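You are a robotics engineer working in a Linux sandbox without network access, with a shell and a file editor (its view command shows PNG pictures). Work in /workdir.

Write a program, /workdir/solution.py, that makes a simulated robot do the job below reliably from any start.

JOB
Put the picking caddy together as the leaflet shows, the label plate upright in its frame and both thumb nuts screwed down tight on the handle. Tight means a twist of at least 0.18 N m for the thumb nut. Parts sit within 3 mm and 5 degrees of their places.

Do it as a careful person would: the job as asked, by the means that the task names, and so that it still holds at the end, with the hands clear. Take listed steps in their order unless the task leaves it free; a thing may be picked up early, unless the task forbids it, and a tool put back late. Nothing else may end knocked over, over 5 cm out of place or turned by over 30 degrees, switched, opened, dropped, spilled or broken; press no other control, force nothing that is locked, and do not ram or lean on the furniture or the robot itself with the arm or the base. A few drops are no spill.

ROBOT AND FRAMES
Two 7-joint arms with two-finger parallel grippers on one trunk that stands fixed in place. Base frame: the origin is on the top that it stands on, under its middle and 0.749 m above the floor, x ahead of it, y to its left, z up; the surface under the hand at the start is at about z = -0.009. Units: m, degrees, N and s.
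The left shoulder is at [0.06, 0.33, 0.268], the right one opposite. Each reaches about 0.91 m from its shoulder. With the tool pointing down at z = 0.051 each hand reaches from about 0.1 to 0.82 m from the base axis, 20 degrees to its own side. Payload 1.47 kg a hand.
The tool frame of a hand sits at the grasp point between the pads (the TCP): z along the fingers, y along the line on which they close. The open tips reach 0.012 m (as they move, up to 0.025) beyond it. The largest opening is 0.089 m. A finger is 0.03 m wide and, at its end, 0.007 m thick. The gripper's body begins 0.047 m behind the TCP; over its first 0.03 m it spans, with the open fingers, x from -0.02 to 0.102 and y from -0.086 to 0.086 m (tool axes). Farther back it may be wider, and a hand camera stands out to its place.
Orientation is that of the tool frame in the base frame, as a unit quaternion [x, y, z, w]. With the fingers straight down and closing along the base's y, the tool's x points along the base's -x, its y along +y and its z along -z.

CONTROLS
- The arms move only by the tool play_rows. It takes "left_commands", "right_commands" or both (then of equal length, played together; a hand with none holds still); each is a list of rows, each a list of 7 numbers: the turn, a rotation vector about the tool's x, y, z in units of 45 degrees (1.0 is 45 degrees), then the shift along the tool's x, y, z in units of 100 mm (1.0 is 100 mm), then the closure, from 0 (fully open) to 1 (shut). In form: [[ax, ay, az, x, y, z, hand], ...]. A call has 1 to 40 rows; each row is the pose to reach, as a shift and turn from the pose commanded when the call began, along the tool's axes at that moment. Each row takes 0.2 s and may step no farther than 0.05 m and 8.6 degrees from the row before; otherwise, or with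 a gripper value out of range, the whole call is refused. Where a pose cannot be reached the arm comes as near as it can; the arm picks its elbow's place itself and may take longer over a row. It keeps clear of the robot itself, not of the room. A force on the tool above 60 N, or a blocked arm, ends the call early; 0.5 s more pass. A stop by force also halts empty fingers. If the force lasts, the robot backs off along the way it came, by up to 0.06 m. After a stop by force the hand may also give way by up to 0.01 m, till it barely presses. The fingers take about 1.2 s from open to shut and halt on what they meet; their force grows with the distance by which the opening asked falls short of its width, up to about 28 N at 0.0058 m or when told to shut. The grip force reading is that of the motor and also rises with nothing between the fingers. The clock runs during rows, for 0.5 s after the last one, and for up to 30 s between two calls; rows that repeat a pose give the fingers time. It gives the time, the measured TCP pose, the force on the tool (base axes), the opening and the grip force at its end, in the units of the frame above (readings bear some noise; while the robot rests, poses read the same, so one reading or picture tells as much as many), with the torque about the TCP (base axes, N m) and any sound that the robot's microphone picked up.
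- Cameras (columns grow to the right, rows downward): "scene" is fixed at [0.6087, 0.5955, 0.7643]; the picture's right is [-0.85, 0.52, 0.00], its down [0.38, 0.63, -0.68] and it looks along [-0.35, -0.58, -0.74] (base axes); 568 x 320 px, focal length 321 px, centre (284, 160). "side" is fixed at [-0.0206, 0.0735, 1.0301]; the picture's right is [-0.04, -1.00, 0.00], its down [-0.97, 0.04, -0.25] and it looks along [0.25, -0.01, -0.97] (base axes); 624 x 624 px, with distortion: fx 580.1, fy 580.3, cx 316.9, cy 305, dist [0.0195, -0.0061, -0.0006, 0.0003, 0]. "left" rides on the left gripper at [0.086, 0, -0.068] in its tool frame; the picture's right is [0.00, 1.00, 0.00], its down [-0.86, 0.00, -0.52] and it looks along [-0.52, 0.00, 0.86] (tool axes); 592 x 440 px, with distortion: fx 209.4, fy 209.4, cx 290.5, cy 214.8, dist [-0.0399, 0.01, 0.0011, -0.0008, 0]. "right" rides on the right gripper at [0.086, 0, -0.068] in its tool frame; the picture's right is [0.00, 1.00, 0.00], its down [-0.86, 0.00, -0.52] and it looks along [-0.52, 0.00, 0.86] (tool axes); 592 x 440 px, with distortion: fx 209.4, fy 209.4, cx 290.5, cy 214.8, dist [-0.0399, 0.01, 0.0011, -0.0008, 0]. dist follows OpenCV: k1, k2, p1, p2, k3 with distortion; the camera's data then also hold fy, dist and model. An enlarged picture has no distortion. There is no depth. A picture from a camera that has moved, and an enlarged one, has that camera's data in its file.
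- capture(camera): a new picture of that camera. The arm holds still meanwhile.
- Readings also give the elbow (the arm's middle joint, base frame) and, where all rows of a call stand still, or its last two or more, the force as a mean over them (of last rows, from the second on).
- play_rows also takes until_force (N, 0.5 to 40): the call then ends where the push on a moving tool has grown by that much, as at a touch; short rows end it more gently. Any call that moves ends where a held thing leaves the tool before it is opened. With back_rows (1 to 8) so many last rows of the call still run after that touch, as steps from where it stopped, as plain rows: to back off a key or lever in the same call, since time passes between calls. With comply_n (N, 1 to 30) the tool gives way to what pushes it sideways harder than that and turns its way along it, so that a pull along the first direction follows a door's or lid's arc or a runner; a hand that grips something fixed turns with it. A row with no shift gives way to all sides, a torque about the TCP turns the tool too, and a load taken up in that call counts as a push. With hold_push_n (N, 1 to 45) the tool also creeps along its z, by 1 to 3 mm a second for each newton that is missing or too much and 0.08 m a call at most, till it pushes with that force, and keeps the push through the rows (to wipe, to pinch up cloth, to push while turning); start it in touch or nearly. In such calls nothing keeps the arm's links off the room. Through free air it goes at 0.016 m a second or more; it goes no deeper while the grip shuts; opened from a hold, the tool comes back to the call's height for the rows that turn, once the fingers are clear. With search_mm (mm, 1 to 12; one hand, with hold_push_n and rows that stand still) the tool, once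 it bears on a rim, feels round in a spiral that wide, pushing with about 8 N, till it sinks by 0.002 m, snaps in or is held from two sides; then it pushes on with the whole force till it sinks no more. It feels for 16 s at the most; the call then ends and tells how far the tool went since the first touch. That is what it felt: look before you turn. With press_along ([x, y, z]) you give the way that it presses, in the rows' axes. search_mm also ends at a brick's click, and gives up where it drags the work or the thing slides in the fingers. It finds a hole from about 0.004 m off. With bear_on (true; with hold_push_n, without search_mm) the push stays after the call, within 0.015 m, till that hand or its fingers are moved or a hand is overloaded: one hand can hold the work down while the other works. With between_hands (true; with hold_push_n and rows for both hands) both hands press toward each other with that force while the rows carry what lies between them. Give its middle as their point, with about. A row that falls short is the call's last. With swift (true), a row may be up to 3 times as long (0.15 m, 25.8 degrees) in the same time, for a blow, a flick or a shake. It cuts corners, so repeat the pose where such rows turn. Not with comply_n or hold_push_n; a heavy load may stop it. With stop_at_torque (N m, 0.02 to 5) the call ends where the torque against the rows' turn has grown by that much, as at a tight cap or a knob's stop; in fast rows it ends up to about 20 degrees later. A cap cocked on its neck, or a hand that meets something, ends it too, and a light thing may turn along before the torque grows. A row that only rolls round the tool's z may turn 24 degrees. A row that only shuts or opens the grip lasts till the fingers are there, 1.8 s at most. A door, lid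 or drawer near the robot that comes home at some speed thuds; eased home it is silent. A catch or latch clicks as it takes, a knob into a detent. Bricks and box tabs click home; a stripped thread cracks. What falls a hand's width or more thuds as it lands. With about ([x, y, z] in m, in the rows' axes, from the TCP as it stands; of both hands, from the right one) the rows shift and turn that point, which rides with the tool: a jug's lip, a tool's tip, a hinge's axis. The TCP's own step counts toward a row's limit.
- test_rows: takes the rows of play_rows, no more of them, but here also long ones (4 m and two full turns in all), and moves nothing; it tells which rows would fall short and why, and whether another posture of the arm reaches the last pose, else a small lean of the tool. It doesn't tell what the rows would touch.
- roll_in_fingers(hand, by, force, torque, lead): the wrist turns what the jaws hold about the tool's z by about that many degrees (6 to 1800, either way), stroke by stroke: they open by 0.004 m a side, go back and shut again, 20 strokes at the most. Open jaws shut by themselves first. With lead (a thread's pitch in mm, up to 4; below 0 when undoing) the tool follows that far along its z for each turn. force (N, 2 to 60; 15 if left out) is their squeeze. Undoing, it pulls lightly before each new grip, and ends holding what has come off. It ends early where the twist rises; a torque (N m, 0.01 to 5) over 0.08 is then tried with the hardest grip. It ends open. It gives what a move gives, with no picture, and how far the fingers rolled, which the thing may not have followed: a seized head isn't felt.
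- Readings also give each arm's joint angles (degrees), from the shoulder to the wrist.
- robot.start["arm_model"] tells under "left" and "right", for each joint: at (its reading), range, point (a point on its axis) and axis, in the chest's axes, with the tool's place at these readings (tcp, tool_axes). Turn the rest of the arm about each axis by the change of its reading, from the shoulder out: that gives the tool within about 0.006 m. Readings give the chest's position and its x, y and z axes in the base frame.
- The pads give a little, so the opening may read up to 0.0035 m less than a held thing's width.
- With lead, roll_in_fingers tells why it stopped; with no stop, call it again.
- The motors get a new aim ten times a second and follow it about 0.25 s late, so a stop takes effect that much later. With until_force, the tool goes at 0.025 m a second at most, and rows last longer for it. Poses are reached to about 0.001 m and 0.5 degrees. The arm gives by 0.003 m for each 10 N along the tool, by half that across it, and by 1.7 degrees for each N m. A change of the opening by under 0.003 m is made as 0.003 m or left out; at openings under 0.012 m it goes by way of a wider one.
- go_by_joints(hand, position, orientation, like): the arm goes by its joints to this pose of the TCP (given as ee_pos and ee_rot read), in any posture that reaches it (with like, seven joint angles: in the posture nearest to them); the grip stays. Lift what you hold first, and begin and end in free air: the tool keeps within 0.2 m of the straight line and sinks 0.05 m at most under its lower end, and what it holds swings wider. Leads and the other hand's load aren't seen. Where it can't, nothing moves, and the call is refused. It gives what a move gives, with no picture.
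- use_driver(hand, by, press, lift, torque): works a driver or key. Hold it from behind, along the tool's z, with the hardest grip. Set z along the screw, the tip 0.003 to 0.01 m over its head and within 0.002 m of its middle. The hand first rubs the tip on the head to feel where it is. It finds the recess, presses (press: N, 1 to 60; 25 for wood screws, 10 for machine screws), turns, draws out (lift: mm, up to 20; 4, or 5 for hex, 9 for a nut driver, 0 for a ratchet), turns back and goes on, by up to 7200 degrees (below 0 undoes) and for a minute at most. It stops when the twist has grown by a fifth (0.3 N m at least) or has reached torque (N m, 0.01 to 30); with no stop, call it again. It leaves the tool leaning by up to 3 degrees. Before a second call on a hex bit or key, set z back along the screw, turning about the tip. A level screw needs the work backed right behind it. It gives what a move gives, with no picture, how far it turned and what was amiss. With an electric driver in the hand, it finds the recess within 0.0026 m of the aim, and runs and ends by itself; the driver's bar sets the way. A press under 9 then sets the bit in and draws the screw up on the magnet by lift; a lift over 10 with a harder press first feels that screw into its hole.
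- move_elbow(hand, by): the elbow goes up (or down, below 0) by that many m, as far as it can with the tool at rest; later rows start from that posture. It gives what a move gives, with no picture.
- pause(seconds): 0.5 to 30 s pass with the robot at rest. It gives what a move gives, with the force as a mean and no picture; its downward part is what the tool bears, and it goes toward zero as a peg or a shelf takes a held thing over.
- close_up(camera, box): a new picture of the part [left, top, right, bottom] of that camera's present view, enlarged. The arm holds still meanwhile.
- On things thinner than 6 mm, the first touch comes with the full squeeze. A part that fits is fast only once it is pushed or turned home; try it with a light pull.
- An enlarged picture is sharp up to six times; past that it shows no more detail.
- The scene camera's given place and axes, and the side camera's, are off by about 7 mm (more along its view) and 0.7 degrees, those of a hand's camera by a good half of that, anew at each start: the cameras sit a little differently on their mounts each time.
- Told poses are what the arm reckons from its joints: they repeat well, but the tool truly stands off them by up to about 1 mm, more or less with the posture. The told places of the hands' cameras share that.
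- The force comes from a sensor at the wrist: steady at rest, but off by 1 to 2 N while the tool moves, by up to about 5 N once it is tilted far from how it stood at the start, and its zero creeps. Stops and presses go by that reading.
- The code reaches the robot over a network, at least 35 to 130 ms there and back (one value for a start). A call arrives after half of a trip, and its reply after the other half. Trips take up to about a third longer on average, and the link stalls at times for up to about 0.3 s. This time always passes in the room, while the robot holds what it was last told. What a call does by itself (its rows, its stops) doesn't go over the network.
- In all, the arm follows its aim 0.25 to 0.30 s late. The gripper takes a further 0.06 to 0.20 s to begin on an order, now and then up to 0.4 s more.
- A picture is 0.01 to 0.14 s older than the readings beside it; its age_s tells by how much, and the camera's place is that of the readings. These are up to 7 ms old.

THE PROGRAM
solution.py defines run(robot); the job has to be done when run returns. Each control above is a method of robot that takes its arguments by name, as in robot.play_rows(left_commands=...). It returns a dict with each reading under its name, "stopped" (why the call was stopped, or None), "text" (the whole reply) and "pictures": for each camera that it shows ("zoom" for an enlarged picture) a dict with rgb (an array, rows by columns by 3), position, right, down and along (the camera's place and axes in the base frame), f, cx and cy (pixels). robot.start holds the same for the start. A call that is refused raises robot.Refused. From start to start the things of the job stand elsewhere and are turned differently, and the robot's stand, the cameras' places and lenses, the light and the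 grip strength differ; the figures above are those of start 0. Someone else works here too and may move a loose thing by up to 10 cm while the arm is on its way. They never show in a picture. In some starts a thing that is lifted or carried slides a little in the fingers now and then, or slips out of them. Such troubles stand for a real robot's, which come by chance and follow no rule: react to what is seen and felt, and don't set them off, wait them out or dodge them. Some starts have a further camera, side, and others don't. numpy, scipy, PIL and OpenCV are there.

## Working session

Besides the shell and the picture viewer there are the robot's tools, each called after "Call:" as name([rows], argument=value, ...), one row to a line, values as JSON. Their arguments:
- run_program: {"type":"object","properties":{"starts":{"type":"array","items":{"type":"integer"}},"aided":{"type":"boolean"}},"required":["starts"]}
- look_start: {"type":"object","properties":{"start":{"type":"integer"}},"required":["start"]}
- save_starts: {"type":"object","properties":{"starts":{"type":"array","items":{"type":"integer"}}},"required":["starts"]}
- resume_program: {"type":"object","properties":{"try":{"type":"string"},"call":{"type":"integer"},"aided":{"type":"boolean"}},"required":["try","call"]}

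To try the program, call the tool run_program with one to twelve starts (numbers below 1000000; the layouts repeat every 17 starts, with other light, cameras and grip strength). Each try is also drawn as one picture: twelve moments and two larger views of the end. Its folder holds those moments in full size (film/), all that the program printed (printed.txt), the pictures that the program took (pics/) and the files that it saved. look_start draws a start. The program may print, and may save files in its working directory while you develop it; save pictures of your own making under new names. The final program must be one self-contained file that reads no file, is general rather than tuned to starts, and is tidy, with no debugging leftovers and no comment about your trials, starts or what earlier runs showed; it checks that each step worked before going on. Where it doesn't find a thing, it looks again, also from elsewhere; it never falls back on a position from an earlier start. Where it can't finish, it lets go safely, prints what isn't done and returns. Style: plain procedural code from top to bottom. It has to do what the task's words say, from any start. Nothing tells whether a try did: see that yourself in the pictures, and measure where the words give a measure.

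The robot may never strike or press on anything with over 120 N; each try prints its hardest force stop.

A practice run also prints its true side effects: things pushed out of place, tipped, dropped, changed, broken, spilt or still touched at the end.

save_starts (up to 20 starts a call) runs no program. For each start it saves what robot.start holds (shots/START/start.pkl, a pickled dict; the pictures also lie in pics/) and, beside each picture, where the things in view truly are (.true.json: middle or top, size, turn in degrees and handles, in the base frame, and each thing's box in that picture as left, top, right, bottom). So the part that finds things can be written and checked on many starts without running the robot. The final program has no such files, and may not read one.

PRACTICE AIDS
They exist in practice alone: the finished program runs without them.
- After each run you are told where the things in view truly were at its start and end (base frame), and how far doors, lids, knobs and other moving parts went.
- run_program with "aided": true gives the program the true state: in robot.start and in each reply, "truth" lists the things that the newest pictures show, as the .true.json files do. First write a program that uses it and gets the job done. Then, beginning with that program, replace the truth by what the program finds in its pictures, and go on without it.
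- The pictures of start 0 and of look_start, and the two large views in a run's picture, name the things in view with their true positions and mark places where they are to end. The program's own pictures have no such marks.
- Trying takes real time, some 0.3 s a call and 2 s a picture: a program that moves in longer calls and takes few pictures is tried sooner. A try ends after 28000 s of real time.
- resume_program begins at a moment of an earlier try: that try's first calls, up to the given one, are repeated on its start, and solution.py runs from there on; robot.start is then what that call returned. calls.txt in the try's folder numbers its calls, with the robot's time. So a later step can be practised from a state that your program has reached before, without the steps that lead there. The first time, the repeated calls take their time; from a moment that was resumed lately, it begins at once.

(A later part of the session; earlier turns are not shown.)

```bash
cd /workdir && cat src/25_vision.py src/27_find.py; cat rec.py tb.py ed.py x2.py
```

```text
# ---------------------------------------------------------------- cameras

def distort(points, dist):
    x, y = points[..., 0], points[..., 1]
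    r2 = np.minimum(x * x + y * y, 6)
    gain = 1 + r2 * (dist[0] + r2 * (dist[1] + r2 * dist[4]))
    return np.stack([x * gain + 2 * dist[2] * x * y + dist[3] * (r2 + 2 * x * x),
                     y * gain + 2 * dist[3] * x * y + dist[2] * (r2 + 2 * y * y)], -1)


def project(view, points):
    local = (points - view.pose[:3, 3]) @ view.pose[:3, :3]
    flat = np.where(local[..., 2:] > 0.01, local[..., :2] / np.maximum(local[..., 2:], 0.01), 9)
    return distort(np.clip(flat, -9, 9), view.dist) * view.focal + view.centre


def make_view(picture, hand_pose, opening, correction):
    pose = shift(*picture["position"])
    axes = np.column_stack([picture["right"], picture["down"], picture["along"]])
    pose[:3, :3] = Rotation.from_matrix(axes).as_matrix()
    return SimpleNamespace(
        rgb=picture["rgb"], pose=pose @ correction, tool=hand_pose, opening=opening,
        image=cv2.GaussianBlur(picture["rgb"].astype(np.float32), (0, 0), 0.7),
        focal=np.array([picture["f"], picture.get("fy", picture["f"])]),
        centre=np.array([picture["cx"], picture["cy"]]) - 0.5, dist=picture.get("dist", np.zeros(5)))


def sample(image, pixels):
    grid = pixels.reshape(len(pixels), -1, 2).astype(np.float32)
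    values = cv2.remap(image, grid, None, cv2.INTER_LINEAR, borderMode=cv2.BORDER_REPLICATE)
    return values.reshape(pixels.shape[:-1] + image.shape[2:])


def free_sight(view, points, boxes, margin):
    """What share of the way to each point a camera sees, before its hand or one of the boxes comes between."""
    own = [(centre, half + margin) for centre, half in moved(view.tool, hand_boxes(view.opening)[:-2])]
    rays, share = points - view.pose[:3, 3], np.ones(len(points))
    for centre, half in own + list(boxes):
        eye = placed(inv(centre), view.pose[:3, 3])[:, None]
        step = 1 / (centre[:3, :3].T @ rays.T + 1e-12)
        slack = np.abs(step) * half[:, None]
        enter, leave = (-eye * step - slack).max(0), (-eye * step + slack).min(0)
        share = np.where((enter > leave) | (leave < 0), share, np.minimum(share, enter))
    return share


def in_sight(view, points, boxes=(), margin=1 * MM):
    """Which points lie in the picture and are not hidden."""
    pixels = project(view, points)
    seen = np.all((pixels > 3) & (pixels < np.array(view.rgb.shape[1::-1]) - 4), -1)
    seen[seen] = free_sight(view, points[seen], boxes, margin) > 0.99
    return seen


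# ---------------------------------------------------------------- fitting shapes to pictures

def outline(view, edges, pose, boxes=(), facing=0.01):
    """The edge samples that a view shows: their numbers, points, pixels and normals in the picture."""
    points = placed(pose, edges[:, :3])
    along, face, other_face = (edges[:, k:k + 3] @ pose[:3, :3].T for k in (3, 6, 9))
    sight = unit(view.pose[:3, 3] - points)
    points = points + edges[:, 12:] * unit(np.cross(along, sight))
    in_front = np.maximum((face * sight).sum(1), (other_face * sight).sum(1)) > facing
    index = np.flatnonzero(in_front & (np.abs((along * sight).sum(1)) < 0.985) & in_sight(view, points, boxes))
    pixels = project(view, points[index])
    ahead = unit(project(view, points[index] + 1e-4 * along[index]) - pixels)
    return index, points[index], pixels, ahead[:, ::-1] * [-1, 1]


def nearest_steps(view, pixels, normals, reach):
    """The strongest step in colour within reach of each pixel, along its normal: offset, and strength from 0 to 1."""
    offsets = np.arange(-int(reach.max()) - 3, int(reach.max()) + 4.0)
    grid = (pixels[:, None, None] + offsets[:, None, None] * normals[:, None, None]
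            + np.arange(-2.0, 3)[:, None] * (normals[:, ::-1] * [-1, 1])[:, None, None])
    colour = sample(view.image, grid).mean(2)
    step = np.linalg.norm(colour[:, 2:] - colour[:, :-2], axis=-1)
    before, here, after, offsets = step[:, :-2], step[:, 1:-1], step[:, 2:], offsets[2:-2]
    where = offsets + 0.5 * (after - before) / np.maximum(2 * here - before - after, 1e-6)
    strength = here ** 2 / (here ** 2 + (6 + 0.08 * colour[:, 2:-2].mean(-1)) ** 2)
    strength *= (here >= before) & (here > after) & (np.abs(where) <= reach[:, None])
    best = np.argmax(strength * here ** 0.3 * np.exp(-(offsets / reach[:, None]) ** 2), 1)[:, None]
    strength = np.take_along_axis(strength, best, 1)[:, 0]
    return np.where(strength > 0, np.take_along_axis(where, best, 1)[:, 0], 0), strength


def nudged(pose, change):
    """The pose shifted (m) and turned (radians) in its own axes."""
    return pose @ shift(*change[:3]) @ turn(*np.degrees(change[3:]))


def leeway(x=0.0, y=0.0, z=0.0, about_x=0.0, about_y=0.0, about_z=0.0):
    """How far a pose may be off in its own axes, given in mm and degrees."""
    return np.r_[np.array([x, y, z]) * MM, np.radians([about_x, about_y, about_z])] + 1e-7


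def fit(edges, pose, views, freedom, boxes=(), reaches=(3.0, 2.0, 1.2, 0.7, 0.5), pivot=np.eye(4), guess=np.zeros(6)):
    """Draw a shape's edges onto those in the views, within a freedom in the axes of a pivot on the shape.

    Gives the pose and the share of the outline that is there."""
    start, total, support = pose @ pivot, guess.copy(), 0.0
    pose = nudged(start, total) @ inv(pivot)
    for reach in reaches:
        slopes, misses, weights, scales = [], [], [], []
        for view in views:
            _, points, pixels, normals = outline(view, edges, pose, boxes)
            if len(points) == 0:
                continue
            depth = (points - view.pose[:3, 3]) @ view.pose[:3, 2]
            span = np.maximum(reach * MM * view.focal[0] / depth, 1.2 + reach)
            miss, strength = nearest_steps(view, pixels, normals, span)
            slope = np.stack([((project(view, points + 1e-5 * axis) - pixels) * normals).sum(1) * 1e5
                              for axis in (pose @ pivot)[:3, :3].T], 1)
            slopes.append(np.c_[slope, np.cross(placed(inv(pose @ pivot), points), slope)])
            misses.append(miss)
            weights.append(strength)
            scales.append(span / 2)
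        if not slopes:
            return pose, 0.0
        slope, miss, strength, scale = (np.concatenate(part) for part in (slopes, misses, weights, scales))
        change = np.zeros(6)
        for slack in (2.0, 1.0, 0.7):
            weight = strength / (1 + ((miss - slope @ change) / (slack * scale)) ** 2) / scale
            normal = slope.T @ (slope * weight[:, None]) + np.diag(freedom ** -2.0)
            change = np.linalg.solve(normal, slope.T @ (weight * miss) - total / freedom ** 2)
        total += change
        pose = nudged(start, total) @ inv(pivot)
        support = (strength * np.exp(-((miss - slope @ change) / scale) ** 2)).sum() / (len(miss) + 5)
    return pose, support


# ---------------------------------------------------------------- calibrating a hand camera

def dome_rays(pixels):
    """The directions that the pixels of a stereographic picture of the lower half space stand for."""
    flat = (pixels - 500) / 460
    square = (flat ** 2).sum(-1, keepdims=True)
    return np.concatenate([2 * flat, square - 1], -1) / (1 + square)


def dome_picture(view):
    """A view turned to the base's axes, as local contrast, and the mask of what it shows."""
    rays = dome_rays(np.stack(np.meshgrid(np.arange(1000.0), np.arange(1000.0)), -1)) + view.pose[:3, 3]
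    grey = sample(np.log(view.image.mean(2) + 20), project(view, rays))
    grey = cv2.GaussianBlur(grey, (0, 0), 0.7) - cv2.GaussianBlur(grey, (0, 0), 4)
    grey /= np.sqrt(cv2.GaussianBlur(grey * grey, (0, 0), 8) + 0.03 ** 2)
    mask = cv2.resize(in_sight(view, rays[2::5, 2::5], margin=6 * MM).astype(np.uint8), (1000, 1000))
    return np.clip(128 + 45 * grey, 0, 255).astype(np.uint8), cv2.erode(mask, np.ones((19, 19)))


def common_marks(views):
    """Marks followed through several views: their rays in each camera's axes, and where each is seen."""
    images, masks = zip(*(dome_picture(view) for view in views))
    tracks = []
    for i, view in enumerate(views):
        marks = cv2.goodFeaturesToTrack(images[i], 150, 0.05, 10, mask=masks[i], blockSize=7)[:, 0]
        rays = dome_rays(marks.astype(float))
        guess = view.pose[:3, 3] + rays * view.pose[2, 3] / np.maximum(-rays[:, 2:], 0.4)
        track = np.full((len(marks), len(views), 2), np.nan)
        for j, other in enumerate(views):
            ray = unit(guess - other.pose[:3, 3])
            start = (500 + 460 * ray[:, :2] / (1 - ray[:, 2:])).astype(np.float32)
            found, ok, _ = cv2.calcOpticalFlowPyrLK(images[i], images[j], marks, start, winSize=(13, 13),
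                                                    maxLevel=2, flags=cv2.OPTFLOW_USE_INITIAL_FLOW)
            for k in np.flatnonzero(ok[:, 0] & sample(masks[j], found) & (np.abs(found - 500).max(1) < 490)):
                patches = cv2.getRectSubPix(images[i], (15, 15), marks[k]), cv2.getRectSubPix(images[j], (15, 15), found[k])
                if cv2.matchTemplate(*patches, cv2.TM_CCOEFF_NORMED)[0, 0] > 0.85:
                    track[k, j] = found[k]
        tracks.append(track)
    tracks = np.concatenate(tracks)
    tracks = tracks[np.isfinite(tracks[..., 0]).sum(1) >= 3]
    axes = np.array([view.pose[:3, :3] for view in views])
    return np.einsum("mvi,vij->mvj", dome_rays(np.nan_to_num(tracks)), axes), np.isfinite(tracks[..., 0])


def calibrate(views):
    """The correction to a hand camera's place that makes its views agree."""
    rays, seen = common_marks(views)
    poses = np.array([view.pose for view in views])
    prior = np.r_[leeway(5, 5, 8, 0.6, 0.6, 0.6), np.tile(leeway(0.2, 0.2, 0.2, 0.02, 0.02, 0.02), len(views))]

    def intersect(errors):
        errors = errors[:6] + errors[6:].reshape(-1, 6)
        eyes = poses[:, :3, 3] + np.einsum("vij,vj->vi", poses[:, :3, :3], errors[:, :3])
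        axes = poses[:, :3, :3] @ Rotation.from_rotvec(errors[:, 3:]).as_matrix()
        sight = np.einsum("vij,mvj->mvi", axes, rays) * seen[..., None]
        spread = np.eye(3) * (seen.sum(1) + 1e-9)[:, None, None] - sight.transpose(0, 2, 1) @ sight
        pull = seen @ eyes - (sight * (sight * eyes).sum(-1, keepdims=True)).sum(1)
        marks = np.linalg.solve(spread, pull[..., None]).transpose(0, 2, 1)
        return marks[:, 0], (unit(marks - eyes) - sight) * seen[..., None] * views[0].focal[0]

    errors = np.zeros(len(prior))
    for limit in (8, 3, 1.2, 0.7):
        good = np.linalg.norm(intersect(errors)[1], axis=-1).max(1) < limit
        rays, seen = rays[good], seen[good]
        errors = least_squares(lambda e: np.r_[2 * intersect(e)[1][seen].ravel(), e / prior], errors,
                               x_scale=prior, loss="soft_l1", max_nfev=6).x
    print("marks", len(seen), (errors[:3] * 1e3).round(1), np.degrees(errors[3:6]).round(2))  # DEBUG
    return nudged(np.eye(4), errors[:6])


# ---------------------------------------------------------------- finding things

def likeness(colour, rgb):
    """How well pixels go with the name of a colour, from 0 to 1."""
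    r, g, b = np.moveaxis(rgb + 4, -1, 0)
    most = np.maximum(np.maximum(r, g), b)
    grey = np.minimum(np.minimum(r, g), b) / most
    first, second = {"green": (g / r - 1.2, g / b - 1.0), "dark": (grey - 0.5 - most / 800, 1 - most / 165),
                     "light": (grey - 0.62, most / 80 - 1), "yellow": (0.25 - np.abs(g / r - 0.93), 0.7 - grey),
                     "orange": (0.8 - g / r, 0.6 - grey)}[colour]
    return np.clip(0.5 + 5 * np.minimum(first, second), 0, 1)


def traits(image, colour):
    """For each pixel the direction of its edge (as a doubled angle) and its likeness to a colour."""
    dx, dy = np.gradient(image, axis=(0, 1))
    xx, xy, yy = (np.einsum("ijk,ijk->ij", a, b) for a, b in ((dx, dx), (dx, dy), (dy, dy)))
    size = xx + yy + (3 + 0.05 * image[..., 1]) ** 2
    return np.dstack([(xx - yy) / size, 2 * xy / size, likeness(colour, image)])


def plan_view(views, grid, colour):
    """The traits that the views agree on in a level plane."""
    total, weights = 0, 0.3
    for view in views:
        steep = -unit(grid[::4, ::4] - view.pose[:3, 3])[..., 2]
        weight = in_sight(view, grid[::4, ::4], STAND, 4 * MM) * np.clip(2.5 * steep - 1.2, 0, 1)
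        if weight.any():
            weight = cv2.resize(weight, grid.shape[1::-1])[..., None]
            total = total + weight * traits(sample(view.image, project(view, grid)), colour)
            weights = weights + weight
    return cv2.GaussianBlur((0 * grid + total / weights).astype(np.float32), (0, 0), 0.8)


def colour_share(shape, pose, views, boxes):
    """How well the views show a shape's colour at its spots and, where they face them, not at its blanks."""
    def colours(view, points):
        return sample(view.image, project(view, points))[in_sight(view, points, boxes)]

    spots = np.concatenate([colours(view, placed(pose, shape.spots)) for view in views])
    blanks = np.zeros((0, 3))
    for view in views if len(shape.blanks) else ():
        points = outline(view, shape.blanks, pose, boxes, facing=0.8)[1]
        blanks = np.vstack([blanks, colours(view, points)]) if len(points) else blanks
    good, bad = (likeness(shape.colour, found).sum() / (len(found) + 1) for found in (spots, blanks))
    return good * min(1.5 * (1 - bad), 1)


def find(shape, views, low, high, table, boxes, count):
    """The best poses of a shape between two corners of the table."""
    cell, level = 2 * MM, table + shape.foot + shape.level
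    edges = shape.edges[(np.abs(shape.edges[:, 2] - shape.level) < 2 * MM) & (np.abs(shape.edges[:, 5]) < 0.1)]
    rim = int(np.hypot(*shape.edges[:, :2].T).max() / cell) + 2
    axes = [np.arange(a - rim * cell, b + rim * cell, cell) for a, b in zip(low, high)]
    grid = np.stack(np.meshgrid(*axes, [level], indexing="ij"), -1)[:, :, 0]
    plan = plan_view(views, grid, shape.colour)
    scores = np.full(np.array(plan.shape[:2]) - 2 * rim, -9.0)
    yaws = np.zeros_like(scores)
    for yaw in np.arange(0, shape.period, 130 / rim):
        pattern = np.zeros((2 * rim + 1, 2 * rim + 1, 3), np.float32)
        (i, j), (k, m) = (np.round(placed(turn(z=yaw), points)[:, :2] / cell + rim).astype(int).T
                          for points in (edges[:, :3], shape.spots))
        x, y, _ = placed(turn(z=yaw), edges[:, 3:6]).T
        np.add.at(pattern, (i, j), np.c_[y * y - x * x, -2 * x * y, 0 * x] / len(i))
        np.add.at(pattern, (k, m, 2), 0.3 / len(k))
        score = cv2.matchTemplate(plan, pattern, cv2.TM_CCORR)
        yaws[score > scores] = yaw
        scores = np.maximum(scores, score)
    found = []
    for _ in range(count + 3):
        i, j = np.unravel_index(np.argmax(scores), scores.shape)
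        first = scores[i, j]  # DEBUG
        cv2.circle(scores, (int(j), int(i)), 10, -9, -1)
        pose = shift(*grid[i + rim, j + rim, :2], table + shape.foot) @ turn(z=yaws[i, j])
        pose, support = fit(shape.edges, pose, views, leeway(8, 8, 4, 0, 0, 5), boxes, (8, 5, 3, 1.5, 0.8))
        share = colour_share(shape, pose, views, boxes)
        CANDIDATES.append((pose, first, support, share))  # DEBUG
        if support > 0.3 and share > 0.5:
            found.append((support * share, pose))
    best = []
    for _, pose in sorted(found, key=lambda entry: -entry[0]):
        if all(apart(pose, other)[0] > 20 * MM for other in best):
            best.append(pose)
    return best[:count]
CANDIDATES = []  # DEBUG


NOTES = []
def note(*a): pass
_run = run
def run(robot):
    import pickle, sys, traceback
    log = []
    def strip(r):
        r = dict(r); r['pictures'] = {k: {a: b for a, b in v.items() if a != 'rgb'} for k, v in r['pictures'].items()}; return r
    class Rec:
        start = robot.start; Refused = robot.Refused
        def __getattr__(self, name):
            def call(**k):
                try: r = getattr(robot, name)(**k)
                except robot.Refused as e:
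                    log.append((name, k, str(e))); raise
                log.append((name, k, strip(r))); return r
            return call
    class Out:
        f = open('log.txt', 'w'); new = True
        def write(self, s):
            if self.new: self.f.write('[%d] ' % len(log))
            self.f.write(s); self.new = s.endswith('\n')
        def flush(self): self.f.flush()
    global note
    def note(*a): NOTES.append((len(log),) + a); return len(log)
    old, sys.stdout = sys.stdout, Out()
    try: _run(Rec())
    except Exception: print(traceback.format_exc()[-900:].rstrip() + ' CRASH')
    finally:
        sys.stdout.flush(); sys.stdout = old
        pickle.dump(NOTES, open('notes.pkl', 'wb'))
        pickle.dump((strip(robot.start), log), open('rec.pkl', 'wb'))
        print(''.join(open('log.txt').readlines()[-1:])[:100])
import sys,re,glob
# compact story of each run: python3 tb.py RUN
for d in sorted(glob.glob('runs/%s*'%sys.argv[1]),key=lambda d:int(d.split('start')[1])):
    rows=['']; kind=None; ok=0
    for l in open(d+'/log.txt'):
        p=l.split(); t=''
        if len(p)<2: continue
        n=p[0].strip('[]')
        if p[1]=='plan':
            if not rows[-1]: rows[-1]='%s:'%p[2][:4]
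            t=' %s@%s%s'%(n,p[3][0].upper(),re.sub(r'\.\d','',p[4]))+('p' if len(p)>5 and re.search(r'\] \d+ 0\.0[5-7]',l) else '')
        elif p[1]=='search': t='s'
        elif p[1]=='verify': t='v'
        elif p[1]=='feel': t='f'
        elif p[1]=='DROP': t=' DROP'
        elif p[1]=='nudge': t=' %s@NUDGE'%n
        elif p[1]=='located': t='='+''.join(p[2:])
        elif 'left the tool' in l and p[1]=='play': t=' SLIP'
        elif p[1]=='backoff': t='b'
        elif p[1] in('Not','Cannot','The','No') and 'put together' not in l: t=' '+l.strip()[:90]
        elif p[1] in('SETBACK','Setback'): p=p[2*(p[1]=='Setback'):]; t='' if 'slipped' in l else ' <%s>'%re.sub(r'stopped in row \d+ \(\w+ hand\): ','',' '.join(p[3:]))[:34]
        elif p[1]=='refit' and (float(p[-2])<=.27 or float(p[-1])<=.4): t=' %s?%s/%s'%('H' if 'held' in l else p[2][:3],p[-2],p[-1])
        elif p[1] in('DONE','FAILED'): rows[-1]+=' '+p[1]; rows.append(''); ok+=p[1]=='DONE'
        elif 'CRASH' in l or 'LOST' in l: t=' '+l.strip()[-120:]
        rows[-1]+=t
    print('==',d[5:],'done',ok,'calls',n)
    for r in rows:
        if r and not re.fullmatch(r'\w+:( \d+@\w(seat|table)\d+f?){1,4} DONE',r): print('  '+re.sub(r'((?:sv|s){5,})',lambda m:'s*%d'%m.group(1).count('s'),r)[:int(sys.argv[2]) if len(sys.argv)>2 else 330])
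def sub(p,old,new,count=1):
    p='/workdir/src/'+p if '/' not in p else p
    s=open(p).read(); assert s.count(old)>=1,('missing',p,old[:60]); assert count!=1 or s.count(old)==1,('many',p,old[:60]); open(p,'w').write(s.replace(old,new))
def fn(p,name,new):
    import re
    p='/workdir/src/'+p; s=open(p).read(); a=s.index('def %s('%name); m=re.search(r'\n\n\n(?=\S)',s[a:]); b=a+m.start() if m else len(s.rstrip('\n'))
    if new.strip(): open(p,'w').write(s[:a]+new.strip('\n')+s[b:])
    else: open(p,'w').write(s[:a-3]+s[b:])


# dev only: let go of each thing once on its way, to practise finding and picking up
plain, plain_install = play, install
STATE = SimpleNamespace(thing=None, rng=None)
def play(job, hand, poses, **options):
    t, rng = job.held, STATE.rng
    if t is STATE.thing and t is not None and t.hand == hand and len(poses) > 6:
        k = int(rng.integers(2, 5)) if rng.random() < EARLY else int(rng.integers(5, len(poses)))
        STATE.thing = None; rows = (poses + poses[-1:] * 3)[:min(k + 2, 38)]; cmd = as_rows(job, hand, rows)
        for r in cmd[hand + "_commands"][-3:]: r[6] = 1 - (t.grasp.width + 0.012) / WIDEST
        job.reading = job.robot.play_rows(**cmd); job.aim[hand] = tool(job, hand); print("   DROP", k, len(poses))
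        plain(job, hand, [job.aim[hand]] * 4); poses = poses[k + 1:]
    return plain(job, hand, poses, **options)
def install(job, thing, seat):
    STATE.rng = STATE.rng or np.random.default_rng(int(abs(job.robot.start["left_ee_pos"][0]) * 1e5) + SEED)
    STATE.thing = thing if STATE.rng.random() < CHANCE[thing.kind] else None
    if plain_install(job, thing, seat): return True
    print("FAILED", thing.kind); thing.seated = True
    return not (thing.hand or thing.kind in ("partition", "handle"))
SEED = 1; EARLY = 0.6; CHANCE = dict(partition=0.7, divider=0.7, label=0.7, handle=0.6, nut=0.7)
```

```bash
cd /workdir && grep -n "" runs/024_start6/log.txt | sed -n 10,75p | cut -c1-220; ls runs/024_start6 | head -20
```

```text
10:[64] found partition [ 0.353  -0.5036 -0.0045] 90.0 
11:[64] found handle [ 0.0457 -0.5437 -0.0089] 52.0 
12:[64] found nut [ 0.3933 -0.2338 -0.0083] -6.3 
13:[64] found nut [ 0.2614 -0.4738 -0.008 ] -8.8 
14:[64] table -0.0086 [-1.9 -0.5  1.7  0.4  2.   1.7 -1.5 -0.9 -0.3  0.3  0.6]
15:[68]  plan partition right seat0.9 [  0.34 -30.65   0.06 120.68   0.     0.  ] [  0.22  27.81   0.06 242.09  -0.     0.  ] 1 0.004 [ 0.  0. 67.]
16:[78]   refit partition  4 [ 0.2  0.4 -0.2] [ 0. -0. -0.] 0.69 0.83
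17:[80]   gripped 0.0039 [-0.1, -0.4, 0.2] [-0.3 -0.3 -0.1]
18:[83]    DROP 17 29
19:[84] Setback with the partition: it slipped out of the fingers
20:[97]   search [ 0.31 -0.29 -0.01] 4 [0.4, 0.32, 0.28]
21:[109]   verify [ 0.341 -0.307  0.058] 4 [0.37, 0.36]
22:[121]   search [ 0.36 -0.25 -0.01] 4 [0.69, 0.27, 0.26]
23:[133]   verify [ 0.363 -0.307  0.044] 4 [0.69, 0.66]
24:[133]   located (0.36,-0.31,0.04)t90/0.69
25:[137]  plan partition right hand14.4 [  0.31   4.33   0.05 176.09  -0.06  39.99] [  0.44  47.25   0.22 132.92  45.    -0.32] 1 0.067 [ 0.  0. 34.]
26:[148]   refit partition  5 [0.1 0.3 0.2] [-0.4  0.1  0.2] 0.64 0.98
27:[150]   gripped 0.0667 [0.6, 0.0, 0.8] [-0.1 -0.3 -0.2]
28:[163]   refit partition held 4 [ 3.1 -0.6  6.2] [ 0.1  1.5 -0.3] 0.55 0.97
29:[165]  plan partition left seat3.5 [  0.39 -49.45   0.22 223.05 -45.34  -0.64] [  0.55 -69.59   0.06 159.49  -0.     0.  ] 1 0.014 [42.  0. 67.]
30:[175]   refit partition held 5 [2.7 0.3 0.7] [ 0.1  0.1 -0.1] 0.7 0.97
31:[177]   gripped 0.014 [-0.4, 0.5, 0.5] [ 0.2 -0.1 -0.3]
32:[187]   refit tub  4 [ 0.4 -1.1 -0. ] [-0.  -0.   0.4] 0.61 0.94
33:[190]   refit partition held 3 [0.  0.3 0. ] [-0.  0.  0.] 0.74 0.94
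34:[191]   spy hover [-0.7 -0.8  0.4] tilt 0 in tub [  0.4   1.7 129.6]
35:[192]   down [-1.4 -0.4 21.7] [-0.4, 0.1, 1.0] [-0.05, -0.05, 0.0]
36:[193]   feel [-2.3 -0.7 21.4] [-0.4, 1.0, 1.6]
37:[194]   spy stuck [  0.8  -0.7 -14.6] tilt 19 in tub [ 1.4 -3.3 73.6]
38:[199]   refit tub  4 [ 1.3 -1.5 -0. ] [-0.  -0.  -0.5] 0.52 0.94
39:[202]   refit partition held 3 [0.  0.3 0. ] [0. 0. 0.] 0.19 0.82
40:[203]   spy hover [  1.1  -0.6 -12.2] tilt 17 in tub [  0.1  -2.7 141.6]
41:[204]   down [-1.3  0.7 21.7] [-0.1, 0.6, 0.8] [-0.02, 0.02, 0.0]
42:[205]   feel [-0.3  2.5 21.9] [-0.1, -0.6, -0.1]
43:[206]   spy stuck [  1.1  -0.8 -14.2] tilt 19 in tub [-1.9 -0.7 73.6]
44:[207] Setback with the partition: it does not go in
45:[210]  plan partition right hand14.1 [ 0.19 -2.62  0.12 92.3  89.27 -1.01] [ 0.44 47.08  0.22 42.92 44.86 -0.  ] 1 0.004 [-98.   0.  33.]
46:[217]   refit partition held 2 [ 1.5 -3.9 -0.5] [-0.  -0.   0.5] 0.21 0.87
47:[217] Setback with the partition: it is not where it was
48:[219]  plan partition right hand14.1 [ 0.19 -3.15  0.12 92.78 81.27 -0.99] [ 0.44 46.97  0.22 43.03 40.85  0.  ] 1 0.004 [-98.   0.  33.]
49:[226]   refit partition held 2 [1.3 7.2 0.5] [0. 0. 0.] 0.18 0.84
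50:[226] Setback with the partition: it is not where it was
51:[228]  plan partition right hand14.6 [ 0.19 -3.62  0.13 93.21 71.27 -0.94] [ 0.44 46.86  0.22 43.14 35.83  0.  ] 1 0.004 [-98.   0.  33.]
52:[235]   refit partition held 2 [ 1.4 -2.7  2.1] [ 0.   0.  -0.4] 0.17 0.89
53:[235] Setback with the partition: it is not where it was
54:[237]  plan partition right hand14.9 [  0.19  -2.59   0.12 272.27  89.27  -1.01] [  0.44  47.08   0.22 222.92  45.14  -0.  ] 2 0.004 [-98.   0.  33.]
55:[244]   refit partition held 2 [-0.3 -0.2 -2.7] [-0.  -0.  -1.1] 0.24 0.81
56:[244] Setback with the partition: it is not where it was
57:[246]  plan partition right hand14.9 [ 0.19 -2.62  0.12 92.3  89.27 -1.01] [ 0.6  60.14  0.22 29.86 44.86 -0.  ] 2 0.004 [-98.   0.  33.]
58:[253]   refit partition held 2 [ 1.4 -2.6  0.3] [-0.   0.   0.4] 0.23 0.86
59:[253] Setback with the partition: it is not where it was
60:[255]  plan partition right hand15.1 [  0.19  -3.15   0.12 272.78  81.27  -0.99] [  0.44  46.96   0.22 223.04  41.15  -0.  ] 2 0.004 [-98.   0.  33.]
61:[263]   refit partition held 3 [ 1.1 -3.1  0.8] [-0.  -0.  -0.3] 0.2 0.78
62:[263] Setback with the partition: it is not where it was
63:[265]  plan partition right hand15.2 [ 0.19 -3.18  0.12 92.81 81.27 -0.99] [ 0.6  60.08  0.22 29.92 40.85  0.  ] 3 0.004 [-98.   0.  33.]
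64:[272]   refit partition held 2 [ 1.1 -4.2 -1.1] [-0.   0.   2.7] 0.21 0.89
65:[272] Setback with the partition: it is not where it was
66:[274]  plan partition right hand15.2 [  0.19  -2.59   0.12 272.27  89.27  -1.01] [  0.6   60.14   0.22 209.86  45.14  -0.  ] 2 0.004 [-98.   0.  33.]
67:[281]   refit partition held 2 [-0.1 -1.6 -2.9] [-0. -0. -1.] 0.23 0.8
68:[281] Setback with the partition: it is not where it was
69:[283]  plan partition right hand15.3 [ 0.19 -2.62  0.12 92.3  89.27 -1.01] [ 0.32 22.24  0.22 67.76 44.86 -0.  ] 2 0.004 [-98.   0.  33.]
70:[290]   refit partition held 2 [ 1.1 -2.3 -0.5] [-0.   0.   2.5] 0.25 0.91
71:[290] Setback with the partition: it is not where it was
72:[292]  plan partition right hand15.4 [  0.19  -3.15   0.12 272.78  81.27  -0.99] [  0.6   60.08   0.22 209.92  41.15  -0.  ] 2 0.004 [-98.   0.  33.]
73:[300]   refit partition held 3 [ 1.  -2.8 -0.2] [-0.  -0.  -0.4] 0.21 0.79
74:[300] Setback with the partition: it is not where it was
75:[302]  plan partition right hand15.5 [ 0.19 -3.88  0.13 93.42 59.27 -0.87] [ 0.44 46.8   0.22 43.2  29.82  0.  ] 3 0.004 [-98.   0.  33.]
calls.txt
film
film.png
log.txt
notes.pkl
pics
printed.txt
rec.pkl
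solution.py
```

```bash
cd /workdir && ls runs | cut -d_ -f1 | uniq -c | tr '\n' ' '; for r in 019 020 021 022; do python3 tb.py $r 200; done
```

```text
      1 002       1 003       1 004       1 005       1 006       1 007      12 008       1 009      12 011       1 013      10 014       1 015      10 016       8 017       1 018       6 019      12 020       6 021      12 022       1 023      10 024 == 019_start0 done 9 calls 964
  divi: 139@Lseat0 DROPsv=(0.36,0.25,0.01)t108/0.73 188@Rhand14p 212@Lseat0 DONE
  divi: 245@Lseat0 DROPsv=(0.43,0.17,-0.01)t90/0.67 292@Lhand14p 315@Rseat0 DONE
  labe: 399@Lseat6 DROPsv=(0.26,0.34,-0.01)t90/0.58 476@Rhand16p 501@Lseat1 DONE
  hand: 540@Lseat1 DROPsv=(0.14,-0.12,0.00)t95/0.68 616@Lhand12 643@Rseat1 DONE
  nut: 683@Rseat1 DROPsv=(0.28,-0.27,-0.00)t0/0.77 734@Rseat1f 766@Rseat0 DONE
  nut: 790@Rseat0 DROPsvsssv=(0.49,-0.13,0.00)t91/0.45 892@Rtable14 913@Rseat1f 944@Rseat0 DONE
== 019_start2 done 9 calls 647
  divi: 137@Lseat0 DROPsv=(0.30,0.24,0.07)t52/0.84 188@Lhand10 210@Rseat1 DONE
  labe: 308@Lseat2 DROPsv=(0.33,0.64,0.02)t179/0.70 353@Lhand12 376@Rseat4f DONE
  nut: 453@Lseat0 DROPsv=(0.69,0.08,-0.00)t179/0.66 497@Rtable14 522@Ltable14 542@Lseat0f 572@Lseat0 DONE
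== 019_start9 done 8 calls 4720
  divi: 107@Rseat0 DROPsv=(0.35,0.08,0.02)t90/0.75 154@Lhand12p 177@Rseat1f DONE
  divi: 244@Rseat0 DROPsv=(0.49,0.15,-0.00)t90/0.71 291@Lhand11p 314@Rseat1 DONE
  divi: 354@Lseat0 DROPsv=(0.45,0.20,-0.00)t90/0.75 399@Lhand11p 423@Rseat0 DONE
  labe: 457@Rseat0 DROPs*6=(0.16,0.22,-0.00)t89/0.62 795@NUDGEsv=(0.18,0.16,-0.00)t90/0.64 880@Lhand15p 906@Rseat2f DONE
  hand: 943@Rseat0 DROPsv=(0.47,-0.44,0.02)t0/0.56 994@Rseat1 DONE
  nut: 1032@Rseat1 nut?0.02/0.0 <it is not where it was>sv=(0.20,-0.30,0.00)t1/0.73 1111@Lseat6 DROPsv=(0.27,-0.31,0.00)t180/0.65 1167@Rtable14 nut?0.45/0.02 <it is not where it was>sv=(0.27,-0.31,0.00)
   1519@NUDGEsv=(0.12,-0.27,0.00)t1/0.75 1755@NUDGEsv=(0.12,-0.27,0.00)t1/0.76 2378@NUDGEsv=(0.12,-0.27,0.00)t1/0.67 2607@NUDGEsv=(0.12,-0.27,0.00)t0/0.77 2973@NUDGEsv=(0.12,-0.27,0.00)t1/0.75 3237@NUDG
== 019_start10 done 9 calls 1112
  part: 67@Rseat0 DROPsv=(0.45,-0.27,0.01)t106/0.73 112@NUDGEsv=(0.45,-0.28,0.01)t106/0.79 147@NUDGEsv=(0.46,-0.29,0.01)t105/0.82 184@NUDGEsv=(0.46,-0.29,0.01)t105/0.86 221@NUDGEsv=(0.46,-0.29,0.01)t105
  divi: 327@Lseat0 DROPsv=(0.33,0.15,0.01)t91/0.72 372@Lhand11p 395@Rseat1 DONE
  divi: 429@Rseat0 DROPsv=(0.34,0.18,0.01)t90/0.69 479@Lhand12p 502@Rseat1 DONE
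  labe: 605@Lseat3 DROPsv=(0.23,0.17,-0.01)t91/0.55 655@Rhand21p 679@Lhand12 705@Rseat1 DONE
  hand: 740@Rseat0 DROPsv=(0.32,-0.32,0.02)t0/0.63 791@Rseat1f 832@Lseat0f DONE
  nut: 872@Rseat4 DROPsvsvsv=(0.26,-0.37,-0.00)t1/0.63 1007@Rseat1f 1038@Rseat0 DONE
== 019_start16 done 8 calls 1991
  part: 69@Rseat0 DROPsv=(0.40,-0.22,0.04)t35/0.47 114@Rseat9 <the fingers did not get it>sv=(0.41,-0.22,0.04)t31/0.77 197@Lseat7 <the fingers did not get it>sv=(0.41,-0.22,0.04)t31/0.75 278@Rseat12 <th
  divi: 651@Lseat0 DROPsv=(0.37,0.33,0.03)t7/0.72 698@Lseat0f DONE
  divi: 731@Lseat0 DROPsv=(0.41,0.35,-0.00)t90/0.67 777@Lhand16p <there is no free way> 806@Rseat4 <there is no free way> 840@Lhand11p SLIPsv=(0.44,-0.17,0.01)t71/0.67 916@Rhand12p 940@Lseat1f DONE
  labe: 977@Lseat3 DROPsv=(0.23,0.27,0.02)t0/0.58 1027@Lseat3 DONE
  nut: 1126@Lseat0 DROPs*13 FAILED
  nut: 1895@Lseat3 DROPsv=(0.13,-0.03,0.00)t0/0.75 1940@Lseat3 1971@Lseat0 DONE
== 019_start18 done 7 calls 1713
  divi: 141@Lseat0 DROPsv=(0.39,0.10,0.01)t55/0.54 188@NUDGEsv=(0.39,0.11,0.01)t56/0.59 225@NUDGEsv=(0.39,0.11,0.01)t122/0.63 264@NUDGEs*12=(0.11,0.36,0.00)t90/0.47 <no hand can get at it> FAILED
  divi: 757@Lseat0 DROPsv=(0.34,0.39,0.03)t0/0.62 804@Lseat1f DONE
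  labe: 879@Lseat6 <the fingers did not get it>svsvsv=(0.21,0.34,0.02)t2/0.46 1038@Lseat7 <the fingers did not get it>sv=(0.21,0.34,0.02)t0/0.46 1105@Lseat9 DROPsv=(0.27,0.30,-0.01)t90/0.55 1154@Lhand14
  nut: 1297@Lseat6 DROPs*13 FAILED
== 020_start9 done 8 calls 452
   <no hand can get at it> FAILED
== 020_start20 done 9 calls 421
== 020_start22 done 9 calls 460
== 020_start23 done 9 calls 452
== 020_start25 done 8 calls 602
  divi: 174@Lseat0 SLIPsv=(0.32,0.36,0.04)t1/0.57 221@Lseat1f DONE
  nut: 563@Rtable9 SLIPsv=(0.39,-0.08,0.01)t180/0.53 <no hand can get at it> FAILED
== 020_start26 done 8 calls 478
   <no hand can get at it> FAILED
== 020_start27 done 9 calls 416
== 020_start28 done 9 calls 689
  divi: 206@Lseat0 SLIPsv=(0.37,0.33,0.03)t1/0.59 251@Lseat0 DONE
  hand: 318@Rseat6 <the fingers did not get it> 420@Rseat7 H?0.19/0.4f han?0.17/0.69 <it is not in its place>ssv=(0.29,-0.02,0.11)t4/0.49 497@Rseat0 DONE
  nut: 534@Rseat0 SLIPsv=(0.30,-0.18,0.00)t1/0.66 580@Rseat0f 612@Rseat0 DONE
== 020_start29 done 9 calls 430
== 020_start30 done 9 calls 563
  hand: 268@Rseat0 SLIPsv=(0.35,-0.27,0.02)t0/0.64 315@Rseat1 DONE
== 020_start31 done 9 calls 417
== 020_start32 done 9 calls 425
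== 021_start9 done 9 calls 845
   557@NUDGE <the arm fell short>sv=(0.15,-0.30,0.00)t2/0.61 772@Rtable15 792@Rseat0f 823@Rseat0 DONE
== 021_start25 done 7 calls 999
  nut: 322@Rtable10 nut?0.02/0.0 <it is not where it was>s <there is no free way> <there is no free way> <there is no free way> <there is no free way> <there is no free way> <there is no free way> <ther
== 021_start26 done 9 calls 800
   507@NUDGE <the arm fell short>sv=(0.15,-0.30,0.00)t3/0.63 728@Rtable14 748@Rseat0 778@Rseat0 DONE
== 021_start28 done 9 calls 466
  nut: 370@Rseat2 nut?0.02/0.0 <it is not where it was>sv=(0.06,-0.08,0.01)t3/0.65 414@Lseat7 444@Lseat0 DONE
== 021_start42 done 7 calls 934
  nut: 326@Rtable10 nut?0.03/0.0 <it is not where it was>s <there is no free way> <there is no free way> <there is no free way> <there is no free way>s <there is no free way> <there is no free way> <the
== 021_start43 done 9 calls 810
   554@NUDGE <the arm fell short>sv=(0.16,-0.30,0.00)t0/0.64 678@Rtable10 715@Rseat0f 746@Rseat0 769@Rseat1 790@Rseat1 DONE
== 022_start25 done 9 calls 565
  part: 70@Rseat0 H?0.19/0.94 DONE
== 022_start33 done 9 calls 421
== 022_start34 done 9 calls 429
== 022_start35 done 9 calls 602
  nut: 486@Rseat1f 517@Rseat0 539@Rseat1 560@Rseat2 581@Rseat2 DONE
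== 022_start36 done 9 calls 499
  divi: 173@Lseat0 SLIPsv=(0.41,0.54,0.01)t90/0.70 215@Lhand18p 238@Rseat5f DONE
  b 289@Lseat0 DONE
== 022_start37 done 9 calls 499
== 022_start38 done 9 calls 464
  hand: 316@Rseat7 H?0.23/0.91 DONE
== 022_start39 done 9 calls 460
== 022_start40 done 9 calls 783
  part: 68@Rseat0 SLIPsv=(0.42,-0.47,-0.00)t90/0.72 112@Rhand14p 140@Lseat0 DONE
  divi: 250@Lseat0 SLIPsv=(0.42,-0.11,-0.01)t90/0.74 292@Lhand18p 314@Rseat5f DONE
  nut: 459@Rseat2 SLIPsv=(0.41,-0.48,-0.00)t180/0.69 501@Rtable22 523@Rtable20 543@Rtable20 563@Rtable20 583@Rtable20 604@Rtable14 nut?0.56/0.36 <the arm fell short> 638@Rseat2 669@Rseat3 DONE
== 022_start41 done 9 calls 750
  hand: 315@Rseat4 SLIPsv=(0.20,-0.14,0.02)t0/0.55 364@Lseat0 DONE
  nut: 402@Lseat1 SLIPsv=(0.25,0.00,0.00)t1/0.58 444@Lseat0 474@Lseat0 DONE
  nut: 497@Lseat1 SLIPsv=(0.44,-0.00,0.00)t179/0.60 539@NUDGEsv=(0.44,0.02,0.00)t180/0.61 575@Ltable32 599@Rtable21 619@Rtable19 648@Rtable19 <the arm fell short> 666@Rtable19 689@Rseat1 726@Rseat2 DONE
== 022_start42 done 9 calls 573
== 022_start44 done 9 calls 417
```

```bash
cd /workdir && awk -F'[][]' '$2>=880' runs/024_start14/log.txt | head -30 | cut -c1-260; cat t31.py; python3 t31.py runs/024_start14 925 960 | cut -c1-260
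```

```text
[889]   refit handle  4 [-0.6  0.5  0.1] [ 0.2 -0.   0. ] 0.52 0.97
[891]   gripped 0.0161 [0.1, -0.4, 0.7] [ 0.3  0.3 -0.1]
[899]   refit tub  4 [-1.6 -0.2  0. ] [-0.   0.  -0.3] 0.47 0.94
[902]   refit handle held 3 [ 0.  -0.   1.7] [-2.  -0.4 -0.9] 0.45 0.95
[903]   spy hover [ 1.8  0.2 -3.3] tilt 2 in tub [  2.1   0.5 149.6]
[904]   down [ 1.3 -0.4 10.6] [-0.4, -0.5, 2.5] [0.41, 0.11, -0.02]
[905]   feel [-1.5  4.7 -1.9] [0.0, -0.4, 0.8]
[914]   refit handle  4 [-0.8  0.8  0.2] [ 0.   0.3 -0.1] 0.61 0.96
[915]   spy in [-0.4 -0.5 -0.3] tilt 0 in tub [ -1.   -0.1 104.6]
[915] DONE handle
[919]  plan nut right seat0.3 [  0.5    7.37   0.03 154.51  -0.    -0.  ] [  0.34  43.44   0.1  210.82  -0.    -0.  ] 1 0.027 [ 0.  0. 16.]
[927]   refit nut  2 [-0.   0.4  0.8] [-0.   0.   1.7] 0.54 0.88
[929]   gripped 0.0265 [-0.2, -0.2, 0.7] [-0.1 -0.2 -0.1]
[932]    DROP 3 22
[933] Setback with the nut: it slipped out of the fingers
[946]   search [ 0.56 -0.27 -0.  ] 4 [0.55, 0.55, 0.53]
[957]    play  18.5 0.5 [-5.5, -4.6, 28.1] 0.0888 []
[957] Setback with the nut: the arm fell short
[960]    play  17.3 0.8 [-0.4, -0.5, 0.6] 0.0888 []
[960] Setback with the nut: the arm fell short
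[972]   search [ 0.56 -0.27 -0.  ] 4 [0.54, 0.54, 0.54]
[983]    play  18.6 0.5 [-5.2, 0.4, 27.4] 0.0888 []
[983] Setback with the nut: the arm fell short
[986]    play  17.6 0.5 [-0.1, -0.1, 0.6] 0.0888 []
[986] Setback with the nut: the arm fell short
[998]   search [ 0.56 -0.27 -0.  ] 4 [0.56, 0.56, 0.56]
[1009]    play  18.4 0.5 [-5.3, -0.7, 27.4] 0.0888 []
[1009] Setback with the nut: the arm fell short
[1012]    play  17.7 0.4 [-0.2, -0.5, 0.7] 0.0888 []
[1012] Setback with the nut: the arm fell short
from dev import *
d,lo,hi=sys.argv[1],int(sys.argv[2]),int(sys.argv[3])
start,log=load('runs/'+d); last=None
for n,(name,a,r) in enumerate(log,1):
    if lo<=n<=hi:
        h='left' if 'left_commands' in a or a.get('hand')=='left' else 'right'
        if isinstance(r,str): print(n,name,'REFUSED',r[:100])
        elif name=='test_rows':
            t=(h,len(a[h+'_commands']),r['text'][:170].replace('\n',' ').replace('hand would fall short','').replace('the arm would meet','meet'))
            if t!=last: print(n,'  test',*t)
            last=t
        elif 'left_ee_pos' in r and name not in('close_up','capture'): p=tool(SimpleNamespace(reading=r),h); print(n,name,h,p[:3,3].round(3),to_polar(h,p).round(2),r[h+'_joint angles'],np.round(r[h+'_elbow'],2),r['stopped'] and r['stopped'][:60])Traceback (most recent call last):
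  File "/workdir/t31.py", line 3, in <module>
    start,log=load('runs/'+d); last=None
              ~~~~^^^^^^^^^^^
  File "/workdir/dev.py", line 9, in load
    start,log=pickle.load(open(d+'/rec.pkl','rb'))
                          ~~~~^^^^^^^^^^^^^^^^^^^
FileNotFoundError: [Errno 2] No such file or directory: 'runs/runs/024_start14/rec.pkl'
```

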